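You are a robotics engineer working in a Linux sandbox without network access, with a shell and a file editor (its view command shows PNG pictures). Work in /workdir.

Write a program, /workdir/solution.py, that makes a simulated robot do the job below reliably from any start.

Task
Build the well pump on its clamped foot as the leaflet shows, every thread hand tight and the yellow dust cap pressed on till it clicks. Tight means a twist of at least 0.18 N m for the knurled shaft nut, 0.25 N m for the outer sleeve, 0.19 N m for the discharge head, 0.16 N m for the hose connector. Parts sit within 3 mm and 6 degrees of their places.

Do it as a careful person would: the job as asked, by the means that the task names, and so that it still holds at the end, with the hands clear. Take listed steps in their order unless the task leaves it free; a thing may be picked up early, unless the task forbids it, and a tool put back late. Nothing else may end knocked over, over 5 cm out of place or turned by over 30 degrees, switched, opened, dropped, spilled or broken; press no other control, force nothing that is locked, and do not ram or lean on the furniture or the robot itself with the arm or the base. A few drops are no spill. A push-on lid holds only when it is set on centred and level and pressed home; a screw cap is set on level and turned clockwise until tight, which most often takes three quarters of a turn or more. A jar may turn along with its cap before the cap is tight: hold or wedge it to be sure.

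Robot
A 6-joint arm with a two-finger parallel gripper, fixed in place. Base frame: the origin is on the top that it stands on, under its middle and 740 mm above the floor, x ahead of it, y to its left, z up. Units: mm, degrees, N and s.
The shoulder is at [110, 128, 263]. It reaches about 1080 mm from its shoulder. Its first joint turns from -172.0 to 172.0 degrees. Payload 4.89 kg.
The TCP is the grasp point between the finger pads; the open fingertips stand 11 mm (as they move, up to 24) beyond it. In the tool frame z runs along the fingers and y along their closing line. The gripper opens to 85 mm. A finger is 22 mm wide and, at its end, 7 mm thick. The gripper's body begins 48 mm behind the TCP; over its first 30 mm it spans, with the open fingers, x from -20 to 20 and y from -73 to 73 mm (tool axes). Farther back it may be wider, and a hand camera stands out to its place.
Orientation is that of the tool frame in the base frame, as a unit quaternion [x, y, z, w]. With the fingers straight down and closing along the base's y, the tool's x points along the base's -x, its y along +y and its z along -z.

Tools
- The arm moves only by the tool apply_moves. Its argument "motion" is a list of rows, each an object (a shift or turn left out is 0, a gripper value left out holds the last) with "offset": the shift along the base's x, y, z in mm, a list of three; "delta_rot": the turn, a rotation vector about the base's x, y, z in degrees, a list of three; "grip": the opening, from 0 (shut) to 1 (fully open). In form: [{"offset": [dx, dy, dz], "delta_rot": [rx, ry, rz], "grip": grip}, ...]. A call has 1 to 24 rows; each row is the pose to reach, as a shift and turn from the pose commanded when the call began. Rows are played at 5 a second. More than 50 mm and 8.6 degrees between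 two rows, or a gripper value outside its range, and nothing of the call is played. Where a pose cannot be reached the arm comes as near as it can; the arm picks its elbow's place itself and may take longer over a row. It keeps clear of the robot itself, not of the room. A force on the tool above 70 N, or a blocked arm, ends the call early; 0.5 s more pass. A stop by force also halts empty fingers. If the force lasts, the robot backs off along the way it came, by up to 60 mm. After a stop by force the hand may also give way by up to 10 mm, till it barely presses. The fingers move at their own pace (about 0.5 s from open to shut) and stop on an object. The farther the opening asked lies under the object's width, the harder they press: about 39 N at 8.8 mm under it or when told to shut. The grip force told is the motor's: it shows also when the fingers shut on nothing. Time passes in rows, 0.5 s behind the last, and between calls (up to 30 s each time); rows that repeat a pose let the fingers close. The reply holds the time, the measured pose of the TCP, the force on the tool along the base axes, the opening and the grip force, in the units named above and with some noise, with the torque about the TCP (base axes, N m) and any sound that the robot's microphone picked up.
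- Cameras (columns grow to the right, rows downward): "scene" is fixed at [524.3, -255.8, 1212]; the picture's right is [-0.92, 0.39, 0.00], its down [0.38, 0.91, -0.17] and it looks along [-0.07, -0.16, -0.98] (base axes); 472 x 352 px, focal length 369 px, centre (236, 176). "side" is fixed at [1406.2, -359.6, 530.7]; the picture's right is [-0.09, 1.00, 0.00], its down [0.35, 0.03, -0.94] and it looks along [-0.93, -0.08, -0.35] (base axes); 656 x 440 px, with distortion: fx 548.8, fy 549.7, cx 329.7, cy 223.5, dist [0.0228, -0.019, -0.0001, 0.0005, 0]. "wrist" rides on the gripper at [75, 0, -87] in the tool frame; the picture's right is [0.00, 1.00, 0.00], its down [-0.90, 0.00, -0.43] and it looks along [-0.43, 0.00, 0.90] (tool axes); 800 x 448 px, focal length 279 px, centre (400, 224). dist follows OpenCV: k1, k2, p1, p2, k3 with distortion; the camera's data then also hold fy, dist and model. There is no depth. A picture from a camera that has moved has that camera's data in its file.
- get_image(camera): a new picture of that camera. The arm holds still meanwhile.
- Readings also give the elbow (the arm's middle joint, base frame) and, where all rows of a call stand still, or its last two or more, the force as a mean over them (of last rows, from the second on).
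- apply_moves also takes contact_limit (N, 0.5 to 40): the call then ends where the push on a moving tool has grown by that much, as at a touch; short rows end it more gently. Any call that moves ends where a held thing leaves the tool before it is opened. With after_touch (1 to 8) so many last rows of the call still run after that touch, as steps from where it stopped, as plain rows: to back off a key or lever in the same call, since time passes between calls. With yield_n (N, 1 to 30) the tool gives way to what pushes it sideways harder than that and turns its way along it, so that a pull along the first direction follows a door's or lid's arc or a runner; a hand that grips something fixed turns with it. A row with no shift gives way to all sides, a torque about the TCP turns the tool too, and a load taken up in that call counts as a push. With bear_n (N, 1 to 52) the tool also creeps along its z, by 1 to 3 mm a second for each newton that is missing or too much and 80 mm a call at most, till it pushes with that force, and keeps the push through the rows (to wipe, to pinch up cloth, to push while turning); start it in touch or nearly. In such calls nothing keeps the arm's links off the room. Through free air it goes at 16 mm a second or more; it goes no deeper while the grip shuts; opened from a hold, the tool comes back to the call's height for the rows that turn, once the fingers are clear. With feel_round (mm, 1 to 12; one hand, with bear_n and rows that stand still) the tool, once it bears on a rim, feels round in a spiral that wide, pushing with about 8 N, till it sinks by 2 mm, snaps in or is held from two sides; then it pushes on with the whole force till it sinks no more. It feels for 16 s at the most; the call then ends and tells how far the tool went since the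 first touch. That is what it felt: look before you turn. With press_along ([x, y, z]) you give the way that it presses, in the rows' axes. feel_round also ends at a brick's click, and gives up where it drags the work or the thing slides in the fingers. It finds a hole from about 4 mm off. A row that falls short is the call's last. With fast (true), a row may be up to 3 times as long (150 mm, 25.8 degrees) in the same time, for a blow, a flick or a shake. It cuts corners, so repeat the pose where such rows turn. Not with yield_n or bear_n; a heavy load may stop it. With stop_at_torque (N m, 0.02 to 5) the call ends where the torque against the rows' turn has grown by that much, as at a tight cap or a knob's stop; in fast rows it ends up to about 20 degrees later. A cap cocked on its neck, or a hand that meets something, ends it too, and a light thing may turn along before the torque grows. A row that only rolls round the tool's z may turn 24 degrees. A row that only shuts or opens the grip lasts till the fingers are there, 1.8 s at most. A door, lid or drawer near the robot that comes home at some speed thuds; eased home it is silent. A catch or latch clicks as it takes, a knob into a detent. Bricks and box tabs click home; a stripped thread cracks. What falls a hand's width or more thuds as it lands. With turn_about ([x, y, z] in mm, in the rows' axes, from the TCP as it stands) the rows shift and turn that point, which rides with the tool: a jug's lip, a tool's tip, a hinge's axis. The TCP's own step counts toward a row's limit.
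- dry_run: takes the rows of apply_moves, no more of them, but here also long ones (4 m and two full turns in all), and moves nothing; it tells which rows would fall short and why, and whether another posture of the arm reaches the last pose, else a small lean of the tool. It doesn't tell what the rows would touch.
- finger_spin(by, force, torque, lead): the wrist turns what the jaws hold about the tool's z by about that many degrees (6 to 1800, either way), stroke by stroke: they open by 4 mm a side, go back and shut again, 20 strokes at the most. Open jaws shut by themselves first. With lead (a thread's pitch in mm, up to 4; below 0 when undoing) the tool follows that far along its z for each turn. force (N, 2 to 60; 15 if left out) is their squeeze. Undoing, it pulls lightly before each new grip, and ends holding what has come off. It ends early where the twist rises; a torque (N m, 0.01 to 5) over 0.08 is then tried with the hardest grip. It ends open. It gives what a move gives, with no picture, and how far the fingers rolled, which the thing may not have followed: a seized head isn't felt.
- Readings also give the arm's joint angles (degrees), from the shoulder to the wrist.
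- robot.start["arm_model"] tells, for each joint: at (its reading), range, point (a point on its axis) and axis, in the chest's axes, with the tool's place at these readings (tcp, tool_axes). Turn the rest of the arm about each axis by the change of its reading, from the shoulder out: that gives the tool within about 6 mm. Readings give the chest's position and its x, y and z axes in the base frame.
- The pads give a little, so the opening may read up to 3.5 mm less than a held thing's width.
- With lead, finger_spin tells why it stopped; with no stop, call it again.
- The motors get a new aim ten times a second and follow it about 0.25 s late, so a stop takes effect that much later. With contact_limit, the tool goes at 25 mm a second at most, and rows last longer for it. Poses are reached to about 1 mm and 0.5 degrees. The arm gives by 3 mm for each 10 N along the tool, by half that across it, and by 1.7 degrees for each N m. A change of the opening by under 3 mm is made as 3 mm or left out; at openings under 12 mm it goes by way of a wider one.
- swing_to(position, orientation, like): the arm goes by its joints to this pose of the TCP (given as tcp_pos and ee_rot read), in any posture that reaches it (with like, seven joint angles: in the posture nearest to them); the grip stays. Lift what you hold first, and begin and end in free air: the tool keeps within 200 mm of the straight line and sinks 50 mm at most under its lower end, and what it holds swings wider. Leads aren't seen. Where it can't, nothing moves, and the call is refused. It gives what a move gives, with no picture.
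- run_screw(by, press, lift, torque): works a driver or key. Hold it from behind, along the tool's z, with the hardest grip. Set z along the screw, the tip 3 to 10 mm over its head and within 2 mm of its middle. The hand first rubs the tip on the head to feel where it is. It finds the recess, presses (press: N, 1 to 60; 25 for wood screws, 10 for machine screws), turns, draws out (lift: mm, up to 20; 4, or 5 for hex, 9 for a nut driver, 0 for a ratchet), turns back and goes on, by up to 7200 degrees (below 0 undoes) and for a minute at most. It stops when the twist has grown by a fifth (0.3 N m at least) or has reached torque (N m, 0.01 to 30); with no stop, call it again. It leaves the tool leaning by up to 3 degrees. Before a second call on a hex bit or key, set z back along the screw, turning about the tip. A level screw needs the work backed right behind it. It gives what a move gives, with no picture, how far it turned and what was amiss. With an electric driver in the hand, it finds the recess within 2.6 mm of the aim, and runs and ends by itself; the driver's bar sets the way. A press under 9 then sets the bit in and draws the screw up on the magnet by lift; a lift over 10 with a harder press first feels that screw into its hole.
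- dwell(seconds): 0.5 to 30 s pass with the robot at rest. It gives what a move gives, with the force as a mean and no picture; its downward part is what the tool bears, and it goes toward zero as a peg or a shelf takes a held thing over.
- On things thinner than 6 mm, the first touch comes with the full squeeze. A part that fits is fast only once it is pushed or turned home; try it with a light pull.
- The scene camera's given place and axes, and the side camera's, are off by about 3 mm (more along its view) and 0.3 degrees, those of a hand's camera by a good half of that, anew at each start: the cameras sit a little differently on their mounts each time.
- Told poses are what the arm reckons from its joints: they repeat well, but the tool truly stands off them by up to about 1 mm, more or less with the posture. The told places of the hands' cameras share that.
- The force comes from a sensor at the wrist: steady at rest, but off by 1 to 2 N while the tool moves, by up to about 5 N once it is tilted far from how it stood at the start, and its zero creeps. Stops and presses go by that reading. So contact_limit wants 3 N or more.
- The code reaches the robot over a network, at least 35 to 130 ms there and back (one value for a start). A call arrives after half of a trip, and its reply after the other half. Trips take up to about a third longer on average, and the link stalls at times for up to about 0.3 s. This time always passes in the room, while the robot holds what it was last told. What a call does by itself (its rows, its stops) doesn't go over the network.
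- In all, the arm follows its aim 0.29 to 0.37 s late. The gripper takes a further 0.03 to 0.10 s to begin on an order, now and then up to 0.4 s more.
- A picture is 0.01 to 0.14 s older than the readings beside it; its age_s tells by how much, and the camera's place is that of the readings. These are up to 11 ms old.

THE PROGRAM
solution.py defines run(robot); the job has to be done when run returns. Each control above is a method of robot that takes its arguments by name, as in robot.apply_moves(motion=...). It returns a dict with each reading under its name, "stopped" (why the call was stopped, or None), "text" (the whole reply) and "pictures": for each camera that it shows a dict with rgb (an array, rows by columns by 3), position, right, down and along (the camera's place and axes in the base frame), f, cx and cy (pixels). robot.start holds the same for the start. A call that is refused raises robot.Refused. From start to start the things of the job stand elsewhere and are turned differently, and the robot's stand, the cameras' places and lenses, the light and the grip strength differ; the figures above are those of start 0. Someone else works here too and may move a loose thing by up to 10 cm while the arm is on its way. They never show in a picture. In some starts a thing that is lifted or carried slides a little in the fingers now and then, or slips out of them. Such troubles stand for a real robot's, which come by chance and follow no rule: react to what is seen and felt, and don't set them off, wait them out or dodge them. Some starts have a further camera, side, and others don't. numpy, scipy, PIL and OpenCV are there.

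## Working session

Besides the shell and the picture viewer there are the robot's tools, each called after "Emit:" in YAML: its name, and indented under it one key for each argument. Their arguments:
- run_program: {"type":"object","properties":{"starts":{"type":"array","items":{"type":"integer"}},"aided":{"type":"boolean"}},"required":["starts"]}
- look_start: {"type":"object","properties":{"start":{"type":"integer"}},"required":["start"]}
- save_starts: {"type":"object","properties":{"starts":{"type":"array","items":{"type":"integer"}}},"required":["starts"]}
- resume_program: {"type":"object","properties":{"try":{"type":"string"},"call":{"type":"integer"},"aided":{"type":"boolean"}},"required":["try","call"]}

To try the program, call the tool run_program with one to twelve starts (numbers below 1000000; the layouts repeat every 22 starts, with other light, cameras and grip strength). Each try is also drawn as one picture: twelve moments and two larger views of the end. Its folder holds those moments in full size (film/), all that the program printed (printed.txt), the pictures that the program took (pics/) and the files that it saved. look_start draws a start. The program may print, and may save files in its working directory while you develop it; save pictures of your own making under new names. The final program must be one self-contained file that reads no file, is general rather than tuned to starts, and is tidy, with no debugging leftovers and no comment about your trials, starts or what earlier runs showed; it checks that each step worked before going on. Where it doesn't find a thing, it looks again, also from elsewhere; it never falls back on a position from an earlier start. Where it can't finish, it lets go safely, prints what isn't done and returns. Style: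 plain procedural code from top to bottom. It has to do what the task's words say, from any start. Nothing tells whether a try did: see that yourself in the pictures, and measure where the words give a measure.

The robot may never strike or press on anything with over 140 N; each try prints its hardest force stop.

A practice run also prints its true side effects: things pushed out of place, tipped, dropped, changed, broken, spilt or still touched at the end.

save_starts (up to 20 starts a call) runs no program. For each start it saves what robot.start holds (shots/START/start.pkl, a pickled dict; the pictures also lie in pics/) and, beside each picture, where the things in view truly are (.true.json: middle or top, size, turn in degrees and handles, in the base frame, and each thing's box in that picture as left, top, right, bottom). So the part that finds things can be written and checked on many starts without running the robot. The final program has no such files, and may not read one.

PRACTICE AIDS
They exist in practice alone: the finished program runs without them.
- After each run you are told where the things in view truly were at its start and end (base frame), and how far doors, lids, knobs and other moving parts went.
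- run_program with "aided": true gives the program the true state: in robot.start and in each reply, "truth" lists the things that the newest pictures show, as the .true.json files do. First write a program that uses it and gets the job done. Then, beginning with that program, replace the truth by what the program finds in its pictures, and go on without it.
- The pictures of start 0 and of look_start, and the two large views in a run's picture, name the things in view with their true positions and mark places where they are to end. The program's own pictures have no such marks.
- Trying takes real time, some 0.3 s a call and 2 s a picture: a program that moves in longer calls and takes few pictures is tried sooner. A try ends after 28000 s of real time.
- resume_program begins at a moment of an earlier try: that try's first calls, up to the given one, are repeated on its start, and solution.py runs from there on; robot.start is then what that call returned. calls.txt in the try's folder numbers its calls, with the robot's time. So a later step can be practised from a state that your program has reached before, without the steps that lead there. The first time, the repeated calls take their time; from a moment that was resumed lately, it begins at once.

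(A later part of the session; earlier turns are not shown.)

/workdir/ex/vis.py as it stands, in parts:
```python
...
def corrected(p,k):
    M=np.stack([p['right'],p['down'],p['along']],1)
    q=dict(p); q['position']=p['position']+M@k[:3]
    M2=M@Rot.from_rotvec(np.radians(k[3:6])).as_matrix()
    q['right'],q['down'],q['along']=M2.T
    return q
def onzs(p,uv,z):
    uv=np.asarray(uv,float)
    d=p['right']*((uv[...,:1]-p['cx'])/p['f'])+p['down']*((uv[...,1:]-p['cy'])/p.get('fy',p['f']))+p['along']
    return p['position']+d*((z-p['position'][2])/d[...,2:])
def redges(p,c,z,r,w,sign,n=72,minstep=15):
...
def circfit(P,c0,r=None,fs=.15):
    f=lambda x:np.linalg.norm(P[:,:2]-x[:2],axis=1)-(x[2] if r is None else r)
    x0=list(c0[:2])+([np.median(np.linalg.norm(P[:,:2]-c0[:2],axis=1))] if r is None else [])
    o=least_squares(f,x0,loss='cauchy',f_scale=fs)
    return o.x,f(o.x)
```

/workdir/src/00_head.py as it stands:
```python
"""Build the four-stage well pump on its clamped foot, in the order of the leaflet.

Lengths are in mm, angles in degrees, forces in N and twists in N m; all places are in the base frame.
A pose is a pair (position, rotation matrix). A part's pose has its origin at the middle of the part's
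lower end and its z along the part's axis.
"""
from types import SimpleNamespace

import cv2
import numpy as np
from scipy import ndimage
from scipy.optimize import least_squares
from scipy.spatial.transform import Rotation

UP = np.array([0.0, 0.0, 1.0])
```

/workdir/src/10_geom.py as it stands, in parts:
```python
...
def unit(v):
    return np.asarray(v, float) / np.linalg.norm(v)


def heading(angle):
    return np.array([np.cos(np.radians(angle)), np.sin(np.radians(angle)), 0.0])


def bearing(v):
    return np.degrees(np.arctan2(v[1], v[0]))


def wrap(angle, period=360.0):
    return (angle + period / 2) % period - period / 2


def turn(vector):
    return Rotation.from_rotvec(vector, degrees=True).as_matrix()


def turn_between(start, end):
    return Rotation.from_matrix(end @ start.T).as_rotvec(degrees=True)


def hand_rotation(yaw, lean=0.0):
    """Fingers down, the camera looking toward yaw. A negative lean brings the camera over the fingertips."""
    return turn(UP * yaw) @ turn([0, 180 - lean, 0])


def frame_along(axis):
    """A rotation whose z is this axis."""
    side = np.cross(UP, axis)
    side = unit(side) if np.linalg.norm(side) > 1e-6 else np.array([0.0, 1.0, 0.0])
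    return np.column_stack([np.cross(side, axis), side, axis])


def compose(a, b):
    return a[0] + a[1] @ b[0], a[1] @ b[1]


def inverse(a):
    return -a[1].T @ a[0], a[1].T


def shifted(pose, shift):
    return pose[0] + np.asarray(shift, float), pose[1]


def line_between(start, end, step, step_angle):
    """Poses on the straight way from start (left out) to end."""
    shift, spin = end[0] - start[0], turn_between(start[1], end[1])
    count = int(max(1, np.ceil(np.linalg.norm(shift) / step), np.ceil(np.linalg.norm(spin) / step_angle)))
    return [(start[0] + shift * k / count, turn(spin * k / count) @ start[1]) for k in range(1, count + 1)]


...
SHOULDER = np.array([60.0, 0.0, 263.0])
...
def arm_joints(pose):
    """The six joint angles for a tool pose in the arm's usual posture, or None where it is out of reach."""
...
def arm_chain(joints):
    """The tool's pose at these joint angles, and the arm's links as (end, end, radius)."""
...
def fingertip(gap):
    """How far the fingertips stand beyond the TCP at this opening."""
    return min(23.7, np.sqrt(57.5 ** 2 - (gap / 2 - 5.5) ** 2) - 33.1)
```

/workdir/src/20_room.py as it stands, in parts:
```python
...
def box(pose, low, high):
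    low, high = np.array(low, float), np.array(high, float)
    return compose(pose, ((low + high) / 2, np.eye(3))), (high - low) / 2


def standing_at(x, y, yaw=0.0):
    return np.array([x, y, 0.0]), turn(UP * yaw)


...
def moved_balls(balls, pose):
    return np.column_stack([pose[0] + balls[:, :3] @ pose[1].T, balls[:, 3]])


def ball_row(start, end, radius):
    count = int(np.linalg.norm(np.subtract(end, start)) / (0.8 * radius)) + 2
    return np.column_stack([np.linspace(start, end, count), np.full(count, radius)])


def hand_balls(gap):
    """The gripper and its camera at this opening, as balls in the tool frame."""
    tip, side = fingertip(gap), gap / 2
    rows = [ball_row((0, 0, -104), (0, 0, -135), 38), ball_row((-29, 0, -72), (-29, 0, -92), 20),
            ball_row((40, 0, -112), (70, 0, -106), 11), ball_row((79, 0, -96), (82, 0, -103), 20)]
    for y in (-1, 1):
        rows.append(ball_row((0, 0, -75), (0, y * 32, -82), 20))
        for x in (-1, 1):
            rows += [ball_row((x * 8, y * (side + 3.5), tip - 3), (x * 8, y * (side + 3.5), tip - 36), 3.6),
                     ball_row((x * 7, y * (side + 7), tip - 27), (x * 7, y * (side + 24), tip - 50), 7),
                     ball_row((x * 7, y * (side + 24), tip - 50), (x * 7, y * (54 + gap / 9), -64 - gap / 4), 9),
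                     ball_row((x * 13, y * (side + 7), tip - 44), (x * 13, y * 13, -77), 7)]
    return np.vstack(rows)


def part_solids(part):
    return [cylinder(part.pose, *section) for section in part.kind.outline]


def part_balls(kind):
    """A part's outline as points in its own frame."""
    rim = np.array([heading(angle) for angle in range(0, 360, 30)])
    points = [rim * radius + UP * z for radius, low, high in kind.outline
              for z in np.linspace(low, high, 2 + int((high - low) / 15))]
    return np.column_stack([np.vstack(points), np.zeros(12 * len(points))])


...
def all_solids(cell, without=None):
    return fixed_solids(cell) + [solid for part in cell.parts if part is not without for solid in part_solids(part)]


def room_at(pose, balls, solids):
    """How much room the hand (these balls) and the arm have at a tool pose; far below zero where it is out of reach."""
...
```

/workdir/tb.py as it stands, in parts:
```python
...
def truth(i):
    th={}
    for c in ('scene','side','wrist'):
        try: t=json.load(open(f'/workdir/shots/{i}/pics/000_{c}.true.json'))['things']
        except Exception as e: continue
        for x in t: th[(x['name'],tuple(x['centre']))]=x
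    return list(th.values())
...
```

View /workdir/tmp/a.png

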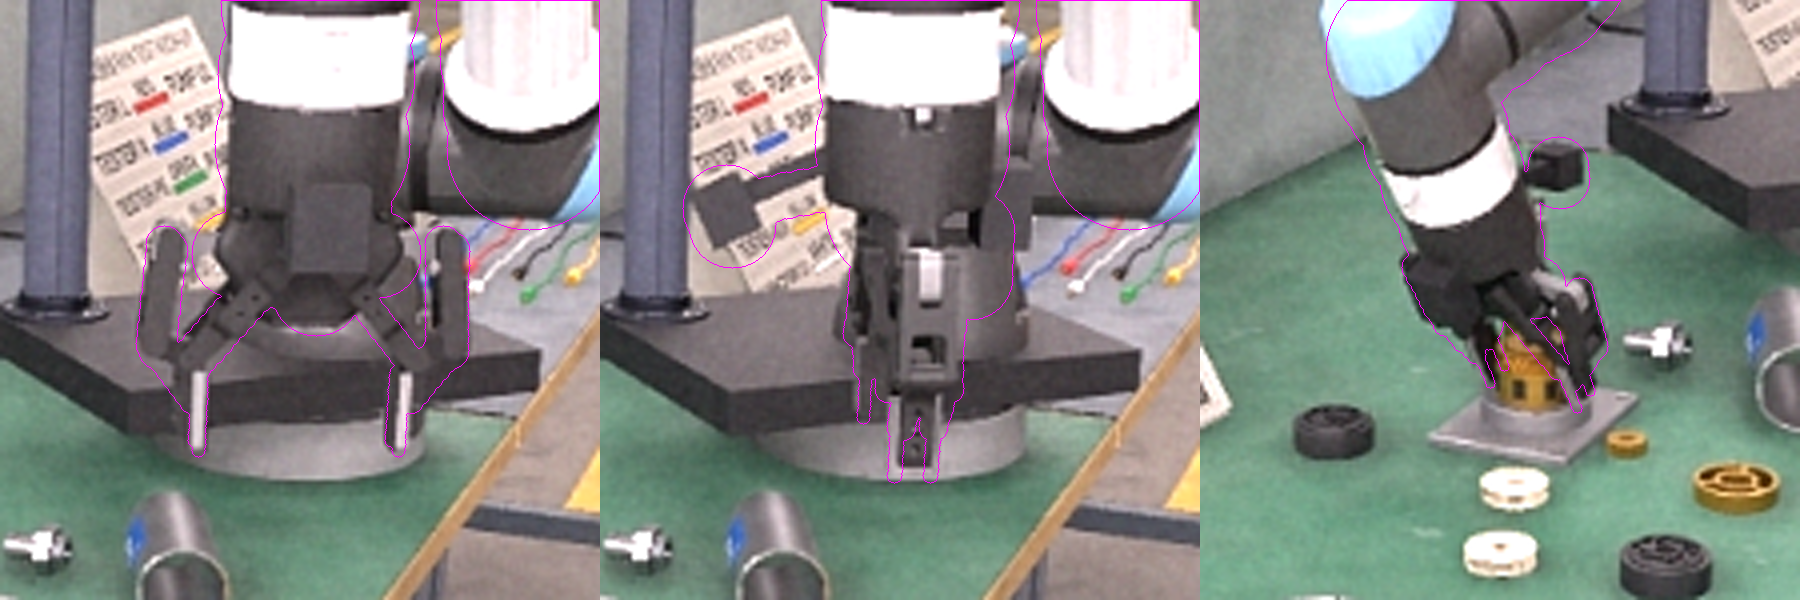

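```bash
cd /workdir; python3 - <<'E'
s=open('src/20_room.py').read()
s=s.replace("ball_row((-29, 0, -72), (-29, 0, -92), 20)","ball_row((-34, 0, -97), (-34, 0, -120), 25)").replace("ball_row((40, 0, -112), (70, 0, -106), 11), ball_row((79, 0, -96), (82, 0, -103), 20)","ball_row((40, 0, -118), (70, 0, -108), 11), ball_row((80, 0, -98), (82, 0, -104), 20)")
open('src/20_room.py','w').write(s)
E
cat > src/30_move.py <<'E'

# ---------------------------------------------------------------- moving

def note(cell, reply):
    cell.reply = reply
    cell.tool = np.array(reply["tcp_pos"], float), Rotation.from_quat(reply["ee_rot"]).as_matrix()
    cell.force = np.array(reply["contact_force"], float)
    cell.gap = float(reply["finger_gap"])


def play(cell, poses, gap=None, **options):
    """Run the tool through these poses. False if something stopped it."""
    for first in range(0, len(poses), 20):
        chunk = poses[first:first + 20]
        rows = [{"offset": (place - cell.aim[0]).tolist(), "delta_rot": turn_between(cell.aim[1], axes).tolist()}
                for place, axes in chunk]
        if gap is not None:
            rows = [dict(row, grip=float(np.clip(gap / 85, 0, 1))) for row in rows]
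        note(cell, cell.robot.apply_moves(motion=rows, **options))
        log_move(cell, options)  #DBG
        stopped = cell.reply["stopped"]
        cell.aim = cell.tool if stopped or "bear_n" in options else chunk[-1]
        if stopped:
            return False
    return True


def trim_aim(cell):
    """In free air, draw the reckoned commanded pose toward the measured one; the joints' sticking averages out."""
    spin = turn_between(cell.aim[1], cell.tool[1])
    cell.aim = cell.aim[0] + 0.4 * (cell.tool[0] - cell.aim[0]), turn(0.4 * spin) @ cell.aim[1]


def glide(cell, goal, gap=None, step=40):
    """A straight move through free air."""
    arrived = play(cell, line_between(cell.aim, goal, step, 8) + [goal], gap)
    trim_aim(cell)
    return arrived


def feel_toward(cell, goal, limit):
    """A slow straight move that ends at a push of this many newtons. False if it touched something."""
    return play(cell, line_between(cell.aim, goal, 10, 4), contact_limit=limit)


def set_gap(cell, gap):
    play(cell, [cell.aim] * 2, gap)


def carried_balls(gap, held):
    balls = hand_balls(gap)
    return balls if held is None else np.vstack([balls, moved_balls(part_balls(held.kind), held.in_hand)])


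def raised(pose, height):
    """The pose lifted to this height, and drawn toward the robot as far as the reach asks."""
    inward = unit((SHOULDER - pose[0]) * [1, 1, 0])
    for pull in range(0, 300, 20):
        higher = shifted(pose, UP * max(0, height - pose[0][2]) + inward * pull)
        if arm_joints(higher) is not None:
            return higher
    return pose


def swing_between(start, end):
    """Poses on the way from start to end on which every joint turns evenly."""
    first, last = arm_joints(start), arm_joints(end)
    if first is None or last is None:
        return line_between(start, end, 40, 7)
    for count in range(1 + int(np.abs(last - first).max() / 7), 200):
        poses = [start] + [arm_chain(first + (last - first) * k / count)[0] for k in range(1, count)] + [end]
        if all(len(line_between(a, b, 45, 8)) == 1 for a, b in zip(poses, poses[1:])):
            return poses[1:]


def find_route(start, goal, balls, solids):
    """The lowest way from start to goal that keeps well clear of everything, as poses; None if there is none."""
    best, best_room = None, 2.0
    for height in (0, 110, 150, 200, 250, 300, 350, 420):
        leave, arrive = raised(start, height), raised(goal, height)
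        across = swing_between(leave, arrive)
        ends = [line_between(start, leave, 40, 8), line_between(arrive, goal, 40, 8)]
        room = route_room([leave] + across, balls, solids, 25)
        room = min(room, 5 * route_room([start] + ends[0], balls, solids, 5),
                   5 * route_room([arrive] + ends[1], balls, solids, 5))
        if room > best_room + 1:
            best, best_room = ends[0] * (leave[0][2] > start[0][2]) + across + ends[1], room
        if room >= 25:
            break
    return best


def route_room(poses, balls, solids, enough):
    """The least room along a way, counted up to enough."""
    room = enough
    for start, end in zip(poses, poses[1:]):
        for pose in line_between(start, end, 20, 5):
            room = min(room, room_at(pose, balls, solids), np.min(moved_balls(balls, pose)[:, 2]) + 5)
            if room < 0:
                return room
    return room


def travel(cell, goal, gap=None):
    """Go to a pose on a planned way. False if the arm didn't get there or lost its load."""
    balls = carried_balls(max(cell.gap, gap or 0), cell.held)
    route = find_route(cell.aim, goal, balls, all_solids(cell, cell.held))
    if route is None:
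        log('no route', cell.aim[0], goal[0])  #DBG
        return False
    arrived = play(cell, route, gap)
    trim_aim(cell)
    return arrived and np.linalg.norm(cell.tool[0] - goal[0]) < 8

E
cat > src/05_kinds.py <<'E'

def kind(name, outline, grip, **more):
    return SimpleNamespace(name=name, outline=outline, grip=grip, height=max(s[2] for s in outline), **more)

RING = kind("strainer ring", [(29, 0, 22)], (58, 6))
IMPELLER = kind("stage impeller", [(20, 0, 10.5)], (40, 1.5))
BOWL = kind("diffuser bowl", [(25.5, 0, 20)], (51, 3))
SPIDER = kind("bearing spider", [(25.5, 0, 12)], (51, 1.5))
BUSH = kind("shaft bush", [(12, 0, 18)], (24, 11))
NUT = kind("knurled shaft nut", [(13, 0, 10)], (26, 1.5))
SLEEVE = kind("outer sleeve", [(30, 0, 124)], (58, 96), side_grip=(58, 90, 19))
HEAD = kind("discharge head", [(29, 0, 15), (23.5, 15, 35)], (41, 18))
POPPET = kind("valve poppet", [(12, 0, 6), (6, 6, 33)], (12, 22))
CONNECTOR = kind("hose connector", [(13, 0, 9), (18.5, 9, 19), (11.5, 19, 43)], (22, 22), side_grip=(22, 31, 8))
CAP = kind("dust cap", [(14, 0, 18)], (28, 4))
E
cat > src/50_grasp.py <<'E'

# ---------------------------------------------------------------- choosing a grasp

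def is_lying(part):
    return abs(part.pose[1][2, 2]) < 0.7


def grasp_pose(part, yaw, lean):
    """The tool's pose for gripping a part, and the part's width there."""
    axes = hand_rotation(yaw, lean)
    if is_lying(part):
        width, along, depth = part.kind.side_grip
        middle = part.pose[0] + part.pose[1][:, 2] * along
        return (middle - axes[:, 2] * (fingertip(width) - depth), axes), width
    width, low = part.kind.grip
    side = 1 if lean <= 0 else -1
    corner = part.pose[0] + UP * low + heading(yaw) * side * 11 * np.cos(np.radians(2 * lean))
    return (corner - axes @ [-11 * side, 0, fingertip(width)], axes), width


def grasp_options(cell, part, leans, yaws):
    """The grasps of a part that have room, best first."""
    solids = all_solids(cell, part)
    options = []
    for lean in leans:
        for yaw in yaws:
            pose, width = grasp_pose(part, yaw, lean)
            gap = min(85, width + 14)
            in_hand = compose(inverse(pose), part.pose)
            balls = np.vstack([hand_balls(gap), moved_balls(part_balls(part.kind), in_hand)])
            room = room_at(pose, hand_balls(gap), solids)
            if room < 3:
                continue
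            for back in (UP, -pose[1][:, 2]):
                above = shifted(pose, back * 45 / back[2] ** 0.5)
                way = [room_at(step, balls, solids) for step in line_between(pose, above, 12, 8)]
                if min(way) >= 3:
                    roll = abs(arm_joints(pose)[5])
                    score = min(room, *way, 20) - roll / 40
                    options.append(SimpleNamespace(pose=pose, above=above, width=width, gap=gap, yaw=yaw, lean=lean,
                                                   in_hand=in_hand, score=score))
                    break
    return sorted(options, key=lambda option: -option.score)

E
cat > ex/dbg.py <<'E'
np.set_printoptions(precision=2,suppress=True,linewidth=200)
VERB=[0]
def log(*a): print(*[round(float(x),2) if isinstance(x,(float,np.floating)) else x for x in a])
def short(s): 
    import re
    return re.sub(r'stopped in row \d+: |; the commanded pose.*','',s or '').replace('the force on the tool changed by as much as was asked','TOUCH')
def brief(cell,tag=''):
    r=cell.reply
    ex=[l for l in r['text'].split('\n') if l.split(':')[0] not in ('t','tcp_pos','ee_rot','contact_force','ft_torque','finger_gap','finger_force','joint angles','elbow','chest position','chest axes',"joints allow a turn about the tool's z of") and not l.startswith('stopped in')]
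    h=getattr(cell,'held',None)
    b='' if h is None or cell.foot is None else 'part %s'%(compose(cell.tool,h.in_hand)[0]-cell.foot[0]).round(1)
    print('  ',tag,'t',r['t'],r['tcp_pos'],b,'F',r['contact_force'],'T',r['ft_torque'],'g',r['finger_gap'],r['finger_force'],short(r['stopped']),ex or '')
def log_move(cell,options):
    if VERB[0] or options or cell.reply['stopped'] or 'sound' in cell.reply['text'] or 'heard' in cell.reply['text']: brief(cell,str(options) if options else '')
E
cat > ex/e2.py <<'E'
import cv2
K=np.array([-0.41,1.97,-0.67,-0.04,-0.04,0.02]); C=np.array([290.03,-430.49,0]); HEX=134.
Rot=Rotation; ndi=ndimage
KINDS={k.name:k for k in (RING,IMPELLER,BOWL,SPIDER,BUSH,NUT,SLEEVE,HEAD,POPPET,CONNECTOR,CAP)}
M={'strainer ring':(22,28.5,-1),'stage impeller':(10,19.8,-1),'diffuser bowl':(20,6.5,1),'bearing spider':(12,25.3,-1),'shaft bush':(18,6.1,1),'knurled shaft nut':(10,4.7,1),'discharge head':(35,13.8,1),'valve poppet':(33,4.8,-1),'outer sleeve':(124,29,-1),'dust cap':(18,13,-1),'hose connector':(43,8,1)}
def make(robot,T=None):
    cell=SimpleNamespace(robot=robot,held=None,foot=standing_at(C[0],C[1],HEX),pump=[(36,0,22),(26,0,55),(6,0,152)],scenery=[],parts=[])
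    note(cell,robot.start); cell.aim=cell.tool
    bl=np.array([481.3,-926,0]);br=np.array([199.6,-612.5,0]); u=unit(br-bl)
    fr=(bl,turn(UP*bearing(u))@turn([-29,0,0]))
    cell.scenery=[box(fr,(0,0,0),(422,100,305)),box((bl,turn(UP*bearing(u))),(-200,235,0),(1600,300,470))]
    for t in T or robot.start['truth']:
        k=KINDS[t['name']]; c=np.array(t['centre'])
        if np.linalg.norm((c-C)[:2])<5: continue
        if t['tilt']>45:
            a=heading({'outer sleeve':158,'hose connector':-134}[k.name]); pose=(c-a*k.height/2,frame_along(a))
        else: pose=standing_at(c[0],c[1],t['yaw'])
        cell.parts.append(SimpleNamespace(kind=k,pose=pose))
    cell.parts.append(SimpleNamespace(kind=CAP,pose=standing_at(437,-268)))
    return cell
def shot(cell): return corrected(cell.robot.get_image(camera='wrist')['pictures']['wrist'],K)
def locate(p,n,c,ws=(2.5,1.2,.8)):
    h,r,s=M[n]; z=c[2]+h; cc=np.array(c[:2],float)
    for ww in ws:
        uv=redges(p,cc,z,r,ww,s,minstep=5)
        if len(uv)<8: log('no edges'); return c
        x,res=circfit(onzs(p,uv,z),cc,None if ww<1 else r); cc=x[:2]
    log('loc',n,x[:2]-c[:2],x[2:],(abs(res)<.2).sum()); return np.array([*cc,c[2]])
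def pick(cell,part,leans,yaws=range(0,360,10),look=True,squeeze=12):
    o=grasp_options(cell,part,leans,yaws)[0]; log('PICK',part.kind.name,part.pose[0],o.yaw,o.lean,o.score)
    assert travel(cell,o.above,o.gap); glide(cell,o.above); p=shot(cell)
    if look: part.pose=(locate(p,part.kind.name,part.pose[0]),part.pose[1])
    pose,w=grasp_pose(part,o.yaw,o.lean)
    glide(cell,shifted(pose,(o.above[0]-o.pose[0])*.5)); feel_toward(cell,pose,6)
    set_gap(cell,max(0,w-squeeze)); play(cell,[cell.aim]); p=shot(cell)
    if look: part.pose=(locate(p,part.kind.name,part.pose[0]),part.pose[1])
    part.in_hand=compose(inverse(cell.tool),part.pose); cell.held=part; part.gap=o.gap; brief(cell,'gripped')
    glide(cell,o.above,step=20); return o
def tool_for(part,pose): return compose(pose,inverse(part.in_hand))
def best_spin(cell,part,zs,spins,at=C,solids=None):
    best=[]
    for s in spins:
        solids=[x for x in all_solids(cell,part)]
        r=min(room_at(tool_for(part,(at+UP*z,turn(UP*s))),hand_balls(part.gap),solids[:6]+[x for p in cell.parts if p is not part for x in part_solids(p)]) for z in zs)
        R=tool_for(part,(at,turn(UP*s)))[1]
        best.append((min(r,20)-abs(wrap(bearing(R[:,1])-90+60))/30,s))
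    return max(best)[1]
def held(cell): return compose(cell.tool,cell.held.in_hand)[0]
def release(cell,up=None):
    part=cell.held; set_gap(cell,part.gap); brief(cell,'open'); cell.held=None; cell.parts.remove(part)
    if up: glide(cell,(np.array([*cell.aim[0][:2],up]),cell.aim[1])); shot(cell)
def over(cell,part,z,spin):
    at=lambda z:tool_for(part,(C+UP*z,turn(UP*spin)))
    assert travel(cell,at(z+8)); glide(cell,at(z)); locate(shot(cell),part.kind.name,held(cell)); return at
def place(cell,part,seat,spins=range(0,360,15),limit=6,top=156):
    spin=best_spin(cell,part,(seat,top),spins); at=over(cell,part,top,spin)
    for k in range(3):
        feel_toward(cell,at(seat-4),limit)
        if held(cell)[2]<seat+2.5: break
        shot(cell); play(cell,[cell.aim]*2,bear_n=8,feel_round=2,press_along=[0,0,-1])
        if held(cell)[2]<seat+2.5: break
    return at
def press_impeller(cell,yaw,seat):
    R=hand_rotation(yaw,-30)
    at=lambda z:(C+UP*z-R@[-11,0,fingertip(20)],R)
    glide(cell,at(seat+28)); set_gap(cell,20)
    feel_toward(cell,at(seat),4); log('top at',cell.tool[0][2]-at(0)[0][2])
    for k in range(5):
        play(cell,[shifted(cell.aim,-UP*3)]*3); brief(cell,'press %.1f'%(cell.tool[0][2]-at(0)[0][2]))
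    glide(cell,at(165)); shot(cell)
def relocate(cell,part,xy,leans):
    pick(cell,part,leans,look=not is_lying(part)); at=np.array([*xy,0.])
    s=best_spin(cell,part,(0,40),range(0,360,15),at); goal=lambda z:tool_for(part,(at+UP*z,turn(UP*s)))
    assert travel(cell,goal(30)); glide(cell,goal(8)); feel_toward(cell,goal(-5),5); part.pose=compose(cell.tool,part.in_hand); log('set',part.pose[0])
    part.pose=(part.pose[0]*[1,1,0],turn(UP*s)); set_gap(cell,part.gap); cell.held=None; glide(cell,goal(50))
def get(cell,k):
    part=min([p for p in cell.parts if p.kind is k],key=lambda p:np.linalg.norm(p.pose[0]-C)); return part
E
cat > mk <<'E'
#!/bin/bash
cat src/00_head.py src/05_kinds.py src/10_geom.py src/20_room.py src/30_move.py src/50_grasp.py ex/dbg.py ex/vis.py ex/e2.py - > solution.py
E
chmod +x mk; ./mk <<'E'
def run(robot):
    cell=make(robot)
    def take(k,lean):
        part=get(cell,k)
        if not grasp_options(cell,part,[lean],range(0,360,10)): relocate(cell,part,(480,-520),[0,15,30,45])
        pick(cell,part,[lean]); return part
    place(cell,take(RING,-25),22); release(cell,200)
    for k in range(4):
        part=take(IMPELLER,-25); seat=57+17*k
        spin=best_spin(cell,part,(seat,156),np.arange(0,360,60)+HEX); at=over(cell,part,156,spin)
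        feel_toward(cell,at(seat-3),32); yaw=bearing(cell.tool[1][:,1])-90
        release(cell); press_impeller(cell,yaw,seat)
        place(cell,take(BOWL,-25),52+17*k); release(cell,200); cell.pump.append((26,0,72+17*k))
    place(cell,take(SPIDER,-25),120); release(cell,200)
    place(cell,take(BUSH,-25),122); release(cell,200)
    part=take(NUT,0); at=over(cell,part,156,best_spin(cell,part,(140,156),range(0,360,15)))
    feel_toward(cell,at(135),5); shot(cell)
    print(part.in_hand)
E
python3 - <<'E'
import sys,time; sys.path.insert(0,'/workdir')
from solution import *
import tb
class R: pass
r=R(); r.start=tb.start(3); cell=make(r,tb.truth(3))
for p in cell.parts:
    t=time.time()
    lean=-25 if p.kind in (RING,IMPELLER,BOWL,SPIDER,BUSH) else 0
    if is_lying(p): b=bearing(p.pose[1][:,2]); o=grasp_options(cell,p,[-45],[b])+grasp_options(cell,p,[45],[b+180])
    else: o=grasp_options(cell,p,[lean],range(0,360,10))
    t1=time.time()
    ro=o and find_route(cell.aim,o[0].above,hand_balls(o[0].gap),all_solids(cell))
    print(p.kind.name,len(o),o and (o[0].yaw,round(o[0].score,1)),ro and len(ro),round(t1-t,2),round(time.time()-t1,2))
E
```

```text
Traceback (most recent call last):
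  File "<stdin>", line 12, in <module>
  File "/workdir/solution.py", line 326, in find_route
    best, best_room = ends[0] * (leave[0][2] > start[0][2]) + across + ends[1], room
                      ~~~~~~~~^~~~~~~~~~~~~~~~~~~~~~~~~~~~~
TypeError: can't multiply sequence by non-int of type 'numpy.bool'
```

```bash
cd /workdir && ls && cat mk && for f in src/*.py; do echo "=== $f"; cat $f; done
```

```text
ex
mk
pics
pr
runs
shots
solution.py
src
start0
tb.py
tmp
#!/bin/bash
cat src/00_head.py src/05_kinds.py src/10_geom.py src/20_room.py src/30_move.py src/50_grasp.py ex/dbg.py ex/vis.py ex/e2.py - > solution.py
=== src/00_head.py
"""Build the four-stage well pump on its clamped foot, in the order of the leaflet.

Lengths are in mm, angles in degrees, forces in N and twists in N m; all places are in the base frame.
A pose is a pair (position, rotation matrix). A part's pose has its origin at the middle of the part's
lower end and its z along the part's axis.
"""
from types import SimpleNamespace

import cv2
import numpy as np
from scipy import ndimage
from scipy.optimize import least_squares
from scipy.spatial.transform import Rotation

UP = np.array([0.0, 0.0, 1.0])

=== src/05_kinds.py

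def kind(name, outline, grip, **more):
    return SimpleNamespace(name=name, outline=outline, grip=grip, height=max(s[2] for s in outline), **more)

RING = kind("strainer ring", [(29, 0, 22)], (58, 6))
IMPELLER = kind("stage impeller", [(20, 0, 10.5)], (40, 1.5))
BOWL = kind("diffuser bowl", [(25.5, 0, 20)], (51, 3))
SPIDER = kind("bearing spider", [(25.5, 0, 12)], (51, 1.5))
BUSH = kind("shaft bush", [(12, 0, 18)], (24, 11))
NUT = kind("knurled shaft nut", [(13, 0, 10)], (26, 1.5))
SLEEVE = kind("outer sleeve", [(30, 0, 124)], (58, 96), side_grip=(58, 90, 19))
HEAD = kind("discharge head", [(29, 0, 15), (23.5, 15, 35)], (41, 18))
POPPET = kind("valve poppet", [(12, 0, 6), (6, 6, 33)], (12, 22))
CONNECTOR = kind("hose connector", [(13, 0, 9), (18.5, 9, 19), (11.5, 19, 43)], (22, 22), side_grip=(22, 31, 8))
CAP = kind("dust cap", [(14, 0, 18)], (28, 4))
=== src/10_geom.py

# ---------------------------------------------------------------- poses

def unit(v):
    return np.asarray(v, float) / np.linalg.norm(v)


def heading(angle):
    return np.array([np.cos(np.radians(angle)), np.sin(np.radians(angle)), 0.0])


def bearing(v):
    return np.degrees(np.arctan2(v[1], v[0]))


def wrap(angle, period=360.0):
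    return (angle + period / 2) % period - period / 2


def turn(vector):
    return Rotation.from_rotvec(vector, degrees=True).as_matrix()


def turn_between(start, end):
    return Rotation.from_matrix(end @ start.T).as_rotvec(degrees=True)


def hand_rotation(yaw, lean=0.0):
    """Fingers down, the camera looking toward yaw. A negative lean brings the camera over the fingertips."""
    return turn(UP * yaw) @ turn([0, 180 - lean, 0])


def frame_along(axis):
    """A rotation whose z is this axis."""
    side = np.cross(UP, axis)
    side = unit(side) if np.linalg.norm(side) > 1e-6 else np.array([0.0, 1.0, 0.0])
    return np.column_stack([np.cross(side, axis), side, axis])


def compose(a, b):
    return a[0] + a[1] @ b[0], a[1] @ b[1]


def inverse(a):
    return -a[1].T @ a[0], a[1].T


def shifted(pose, shift):
    return pose[0] + np.asarray(shift, float), pose[1]


def line_between(start, end, step, step_angle):
    """Poses on the straight way from start (left out) to end."""
    shift, spin = end[0] - start[0], turn_between(start[1], end[1])
    count = int(max(1, np.ceil(np.linalg.norm(shift) / step), np.ceil(np.linalg.norm(spin) / step_angle)))
    return [(start[0] + shift * k / count, turn(spin * k / count) @ start[1]) for k in range(1, count + 1)]


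# ---------------------------------------------------------------- the arm

SHOULDER = np.array([60.0, 0.0, 263.0])
UPPER_ARM, FOREARM, WRIST_LINK, WRIST_ASIDE, HAND_LENGTH = 425.0, 392.0, 100.0, 134.0, 242.0
JOINT_LOW = np.array([-165.0, -90.0, 12.0, -60.0, 20.0, -170.0])
JOINT_HIGH = np.array([165.0, 105.0, 158.0, 267.0, 160.0, 170.0])


def arm_joints(pose):
    """The six joint angles for a tool pose in the arm's usual posture, or None where it is out of reach."""
    place, axes = pose
    wrist = place - HAND_LENGTH * axes[:, 2] - SHOULDER
    radius = np.hypot(wrist[0], wrist[1])
    if radius < WRIST_ASIDE + 30:
        return None
    pan = bearing(wrist) - np.degrees(np.arcsin(WRIST_ASIDE / radius))
    ahead, left = heading(pan), heading(pan + 90)
    link = unit(np.cross(axes[:, 2], left))
    reach = wrist - WRIST_LINK * link
    out, rise = reach @ ahead, reach[2]
    cos_elbow = (out ** 2 + rise ** 2 - UPPER_ARM ** 2 - FOREARM ** 2) / (2 * UPPER_ARM * FOREARM)
    if abs(cos_elbow) > 1:
        return None
    elbow = np.arccos(cos_elbow)
    lift = np.arctan2(out, rise) - np.arctan2(FOREARM * np.sin(elbow), UPPER_ARM + FOREARM * cos_elbow)
    pitch = np.degrees(lift + elbow + np.arctan2(link[2], link @ ahead))
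    joints = np.array([pan, np.degrees(lift), np.degrees(elbow), pitch, np.degrees(np.arccos(axes[:, 2] @ left)),
                       np.degrees(np.arctan2(link @ axes[:, 1], -link @ axes[:, 0]))])
    return joints if np.all((joints > JOINT_LOW) & (joints < JOINT_HIGH)) else None


def arm_chain(joints):
    """The tool's pose at these joint angles, and the arm's links as (end, end, radius)."""
    pan, lift, elbow, pitch, yaw, roll = joints
    ahead, left = heading(pan), heading(pan + 90)

    def leaning(angle):
        return np.sin(np.radians(angle)) * ahead + np.cos(np.radians(angle)) * UP

    knee = SHOULDER + UPPER_ARM * leaning(lift)
    end = knee + FOREARM * leaning(lift + elbow)
    link = leaning(lift + elbow - pitch + 90)
    wrist = end + WRIST_ASIDE * left + WRIST_LINK * link
    z = np.cos(np.radians(yaw)) * left + np.sin(np.radians(yaw)) * np.cross(left, link)
    x = turn(z * roll) @ -link
    links = [(SHOULDER + 138 * left, knee + 138 * left, 62), (knee, end, 52), (end, end + WRIST_ASIDE * left, 48),
             (wrist - (WRIST_LINK + 15) * link, wrist, 46), (wrist - 15 * z, wrist + 110 * z, 44)]
    return (wrist + HAND_LENGTH * z, np.column_stack([x, np.cross(z, x), z])), links


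def fingertip(gap):
    """How far the fingertips stand beyond the TCP at this opening."""
    return min(23.7, np.sqrt(57.5 ** 2 - (gap / 2 - 5.5) ** 2) - 33.1)

=== src/20_room.py

# ---------------------------------------------------------------- what the arm must keep clear of

def cylinder(pose, radius, low, high):
    return compose(pose, (UP * (low + high) / 2, np.eye(3))), np.array([radius, (high - low) / 2])


def box(pose, low, high):
    low, high = np.array(low, float), np.array(high, float)
    return compose(pose, ((low + high) / 2, np.eye(3))), (high - low) / 2


def standing_at(x, y, yaw=0.0):
    return np.array([x, y, 0.0]), turn(UP * yaw)


ROBOT_STAND = [box(standing_at(0, 0), (-122, -224, 74), (162, 224, 116)), cylinder(standing_at(60, 0), 112, 0, 80),
               cylinder(standing_at(60, 0), 78, 0, 345), cylinder(standing_at(-79, -174), 27, 100, 1500)]


def distance_to(points, solid):
    (centre, axes), half = solid
    local = np.abs((points - centre) @ axes)
    if len(half) == 2:
        local = np.column_stack([np.hypot(local[:, 0], local[:, 1]), local[:, 2]])
    beyond = local - half
    return np.linalg.norm(np.maximum(beyond, 0), axis=1) + np.minimum(beyond.max(axis=1), 0)


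def clearance(balls, solids):
    """The least gap between any ball (x, y, z, radius) and any solid."""
    return min([np.min(distance_to(balls[:, :3], solid) - balls[:, 3]) for solid in solids], default=1000.0)


def moved_balls(balls, pose):
    return np.column_stack([pose[0] + balls[:, :3] @ pose[1].T, balls[:, 3]])


def ball_row(start, end, radius):
    count = int(np.linalg.norm(np.subtract(end, start)) / (0.8 * radius)) + 2
    return np.column_stack([np.linspace(start, end, count), np.full(count, radius)])


def hand_balls(gap):
    """The gripper and its camera at this opening, as balls in the tool frame."""
    tip, side = fingertip(gap), gap / 2
    rows = [ball_row((0, 0, -104), (0, 0, -135), 38), ball_row((-34, 0, -97), (-34, 0, -120), 25),
            ball_row((40, 0, -118), (70, 0, -108), 11), ball_row((80, 0, -98), (82, 0, -104), 20)]
    for y in (-1, 1):
        rows.append(ball_row((0, 0, -75), (0, y * 32, -82), 20))
        for x in (-1, 1):
            rows += [ball_row((x * 8, y * (side + 3.5), tip - 3), (x * 8, y * (side + 3.5), tip - 36), 3.6),
                     ball_row((x * 7, y * (side + 7), tip - 27), (x * 7, y * (side + 24), tip - 50), 7),
                     ball_row((x * 7, y * (side + 24), tip - 50), (x * 7, y * (54 + gap / 9), -64 - gap / 4), 9),
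                     ball_row((x * 13, y * (side + 7), tip - 44), (x * 13, y * 13, -77), 7)]
    return np.vstack(rows)


def part_solids(part):
    return [cylinder(part.pose, *section) for section in part.kind.outline]


def part_balls(kind):
    """A part's outline as points in its own frame."""
    rim = np.array([heading(angle) for angle in range(0, 360, 30)])
    points = [rim * radius + UP * z for radius, low, high in kind.outline
              for z in np.linspace(low, high, 2 + int((high - low) / 15))]
    return np.column_stack([np.vstack(points), np.zeros(12 * len(points))])


def fixed_solids(cell):
    solids = ROBOT_STAND + cell.scenery
    if cell.foot is not None:
        solids = solids + [box(cell.foot, (-62, -47, 0), (62, 47, 10)), box(cell.foot, (30, -14, 0), (54, 14, 23))]
        solids += [cylinder(cell.foot, *section) for section in cell.pump]
    return solids


def all_solids(cell, without=None):
    return fixed_solids(cell) + [solid for part in cell.parts if part is not without for solid in part_solids(part)]


def room_at(pose, balls, solids):
    """How much room the hand (these balls) and the arm have at a tool pose; far below zero where it is out of reach."""
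    joints = arm_joints(pose)
    if joints is None:
        return -1000.0
    hand = moved_balls(balls, pose)
    links = [ball_row(*link) for link in arm_chain(joints)[1]]
    arm, wrist = np.vstack(links), np.vstack(links[3:] + [hand])
    long_links = np.vstack(links[:2])
    gaps = np.linalg.norm(wrist[:, None, :3] - long_links[None, :, :3], axis=2) - wrist[:, 3:] - long_links[:, 3]
    bulky = np.vstack([hand[hand[:, 3] > 8], arm])
    return min(clearance(hand, solids), clearance(np.vstack(links[2:]), solids) - 5,
               clearance(long_links, solids[3:]) - 5, np.min(bulky[:, 2] - bulky[:, 3]), gaps.min() + 10)

=== src/30_move.py

# ---------------------------------------------------------------- moving

def note(cell, reply):
    cell.reply = reply
    cell.tool = np.array(reply["tcp_pos"], float), Rotation.from_quat(reply["ee_rot"]).as_matrix()
    cell.force = np.array(reply["contact_force"], float)
    cell.gap = float(reply["finger_gap"])


def play(cell, poses, gap=None, **options):
    """Run the tool through these poses. False if something stopped it."""
    for first in range(0, len(poses), 20):
        chunk = poses[first:first + 20]
        rows = [{"offset": (place - cell.aim[0]).tolist(), "delta_rot": turn_between(cell.aim[1], axes).tolist()}
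                for place, axes in chunk]
        if gap is not None:
            rows = [dict(row, grip=float(np.clip(gap / 85, 0, 1))) for row in rows]
        note(cell, cell.robot.apply_moves(motion=rows, **options))
        log_move(cell, options)  #DBG
        stopped = cell.reply["stopped"]
        cell.aim = cell.tool if stopped or "bear_n" in options else chunk[-1]
        if stopped:
            return False
    return True


def trim_aim(cell):
    """In free air, draw the reckoned commanded pose toward the measured one; the joints' sticking averages out."""
    spin = turn_between(cell.aim[1], cell.tool[1])
    cell.aim = cell.aim[0] + 0.4 * (cell.tool[0] - cell.aim[0]), turn(0.4 * spin) @ cell.aim[1]


def glide(cell, goal, gap=None, step=40):
    """A straight move through free air."""
    arrived = play(cell, line_between(cell.aim, goal, step, 8) + [goal], gap)
    trim_aim(cell)
    return arrived


def feel_toward(cell, goal, limit):
    """A slow straight move that ends at a push of this many newtons. False if it touched something."""
    return play(cell, line_between(cell.aim, goal, 10, 4), contact_limit=limit)


def set_gap(cell, gap):
    play(cell, [cell.aim] * 2, gap)


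def carried_balls(gap, held):
    balls = hand_balls(gap)
    return balls if held is None else np.vstack([balls, moved_balls(part_balls(held.kind), held.in_hand)])


def raised(pose, height):
    """The pose lifted to this height, and drawn toward the robot as far as the reach asks."""
    inward = unit((SHOULDER - pose[0]) * [1, 1, 0])
    for pull in range(0, 300, 20):
        higher = shifted(pose, UP * max(0, height - pose[0][2]) + inward * pull)
        if arm_joints(higher) is not None:
            return higher
    return pose


def swing_between(start, end):
    """Poses on the way from start to end on which every joint turns evenly."""
    first, last = arm_joints(start), arm_joints(end)
    if first is None or last is None:
        return line_between(start, end, 40, 7)
    for count in range(1 + int(np.abs(last - first).max() / 7), 200):
        poses = [start] + [arm_chain(first + (last - first) * k / count)[0] for k in range(1, count)] + [end]
        if all(len(line_between(a, b, 45, 8)) == 1 for a, b in zip(poses, poses[1:])):
            return poses[1:]


def find_route(start, goal, balls, solids):
    """The lowest way from start to goal that keeps well clear of everything, as poses; None if there is none."""
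    best, best_room = None, 2.0
    for height in (0, 110, 150, 200, 250, 300, 350, 420):
        leave, arrive = raised(start, height), raised(goal, height)
        across = swing_between(leave, arrive)
        ends = [line_between(start, leave, 40, 8), line_between(arrive, goal, 40, 8)]
        room = route_room([leave] + across, balls, solids, 25)
        room = min(room, 5 * route_room([start] + ends[0], balls, solids, 5),
                   5 * route_room([arrive] + ends[1], balls, solids, 5))
        if room > best_room + 1:
            best, best_room = ends[0] * (leave[0][2] > start[0][2]) + across + ends[1], room
        if room >= 25:
            break
    return best


def route_room(poses, balls, solids, enough):
    """The least room along a way, counted up to enough."""
    room = enough
    for start, end in zip(poses, poses[1:]):
        for pose in line_between(start, end, 20, 5):
            room = min(room, room_at(pose, balls, solids), np.min(moved_balls(balls, pose)[:, 2]) + 5)
            if room < 0:
                return room
    return room


def travel(cell, goal, gap=None):
    """Go to a pose on a planned way. False if the arm didn't get there or lost its load."""
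    balls = carried_balls(max(cell.gap, gap or 0), cell.held)
    route = find_route(cell.aim, goal, balls, all_solids(cell, cell.held))
    if route is None:
        log('no route', cell.aim[0], goal[0])  #DBG
        return False
    arrived = play(cell, route, gap)
    trim_aim(cell)
    return arrived and np.linalg.norm(cell.tool[0] - goal[0]) < 8

=== src/50_grasp.py

# ---------------------------------------------------------------- choosing a grasp

def is_lying(part):
    return abs(part.pose[1][2, 2]) < 0.7


def grasp_pose(part, yaw, lean):
    """The tool's pose for gripping a part, and the part's width there."""
    axes = hand_rotation(yaw, lean)
    if is_lying(part):
        width, along, depth = part.kind.side_grip
        middle = part.pose[0] + part.pose[1][:, 2] * along
        return (middle - axes[:, 2] * (fingertip(width) - depth), axes), width
    width, low = part.kind.grip
    side = 1 if lean <= 0 else -1
    corner = part.pose[0] + UP * low + heading(yaw) * side * 11 * np.cos(np.radians(2 * lean))
    return (corner - axes @ [-11 * side, 0, fingertip(width)], axes), width


def grasp_options(cell, part, leans, yaws):
    """The grasps of a part that have room, best first."""
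    solids = all_solids(cell, part)
    options = []
    for lean in leans:
        for yaw in yaws:
            pose, width = grasp_pose(part, yaw, lean)
            gap = min(85, width + 14)
            in_hand = compose(inverse(pose), part.pose)
            balls = np.vstack([hand_balls(gap), moved_balls(part_balls(part.kind), in_hand)])
            room = room_at(pose, hand_balls(gap), solids)
            if room < 3:
                continue
            for back in (UP, -pose[1][:, 2]):
                above = shifted(pose, back * 45 / back[2] ** 0.5)
                way = [room_at(step, balls, solids) for step in line_between(pose, above, 12, 8)]
                if min(way) >= 3:
                    roll = abs(arm_joints(pose)[5])
                    score = min(room, *way, 20) - roll / 40
                    options.append(SimpleNamespace(pose=pose, above=above, width=width, gap=gap, yaw=yaw, lean=lean,
                                                   in_hand=in_hand, score=score))
                    break
    return sorted(options, key=lambda option: -option.score)
```

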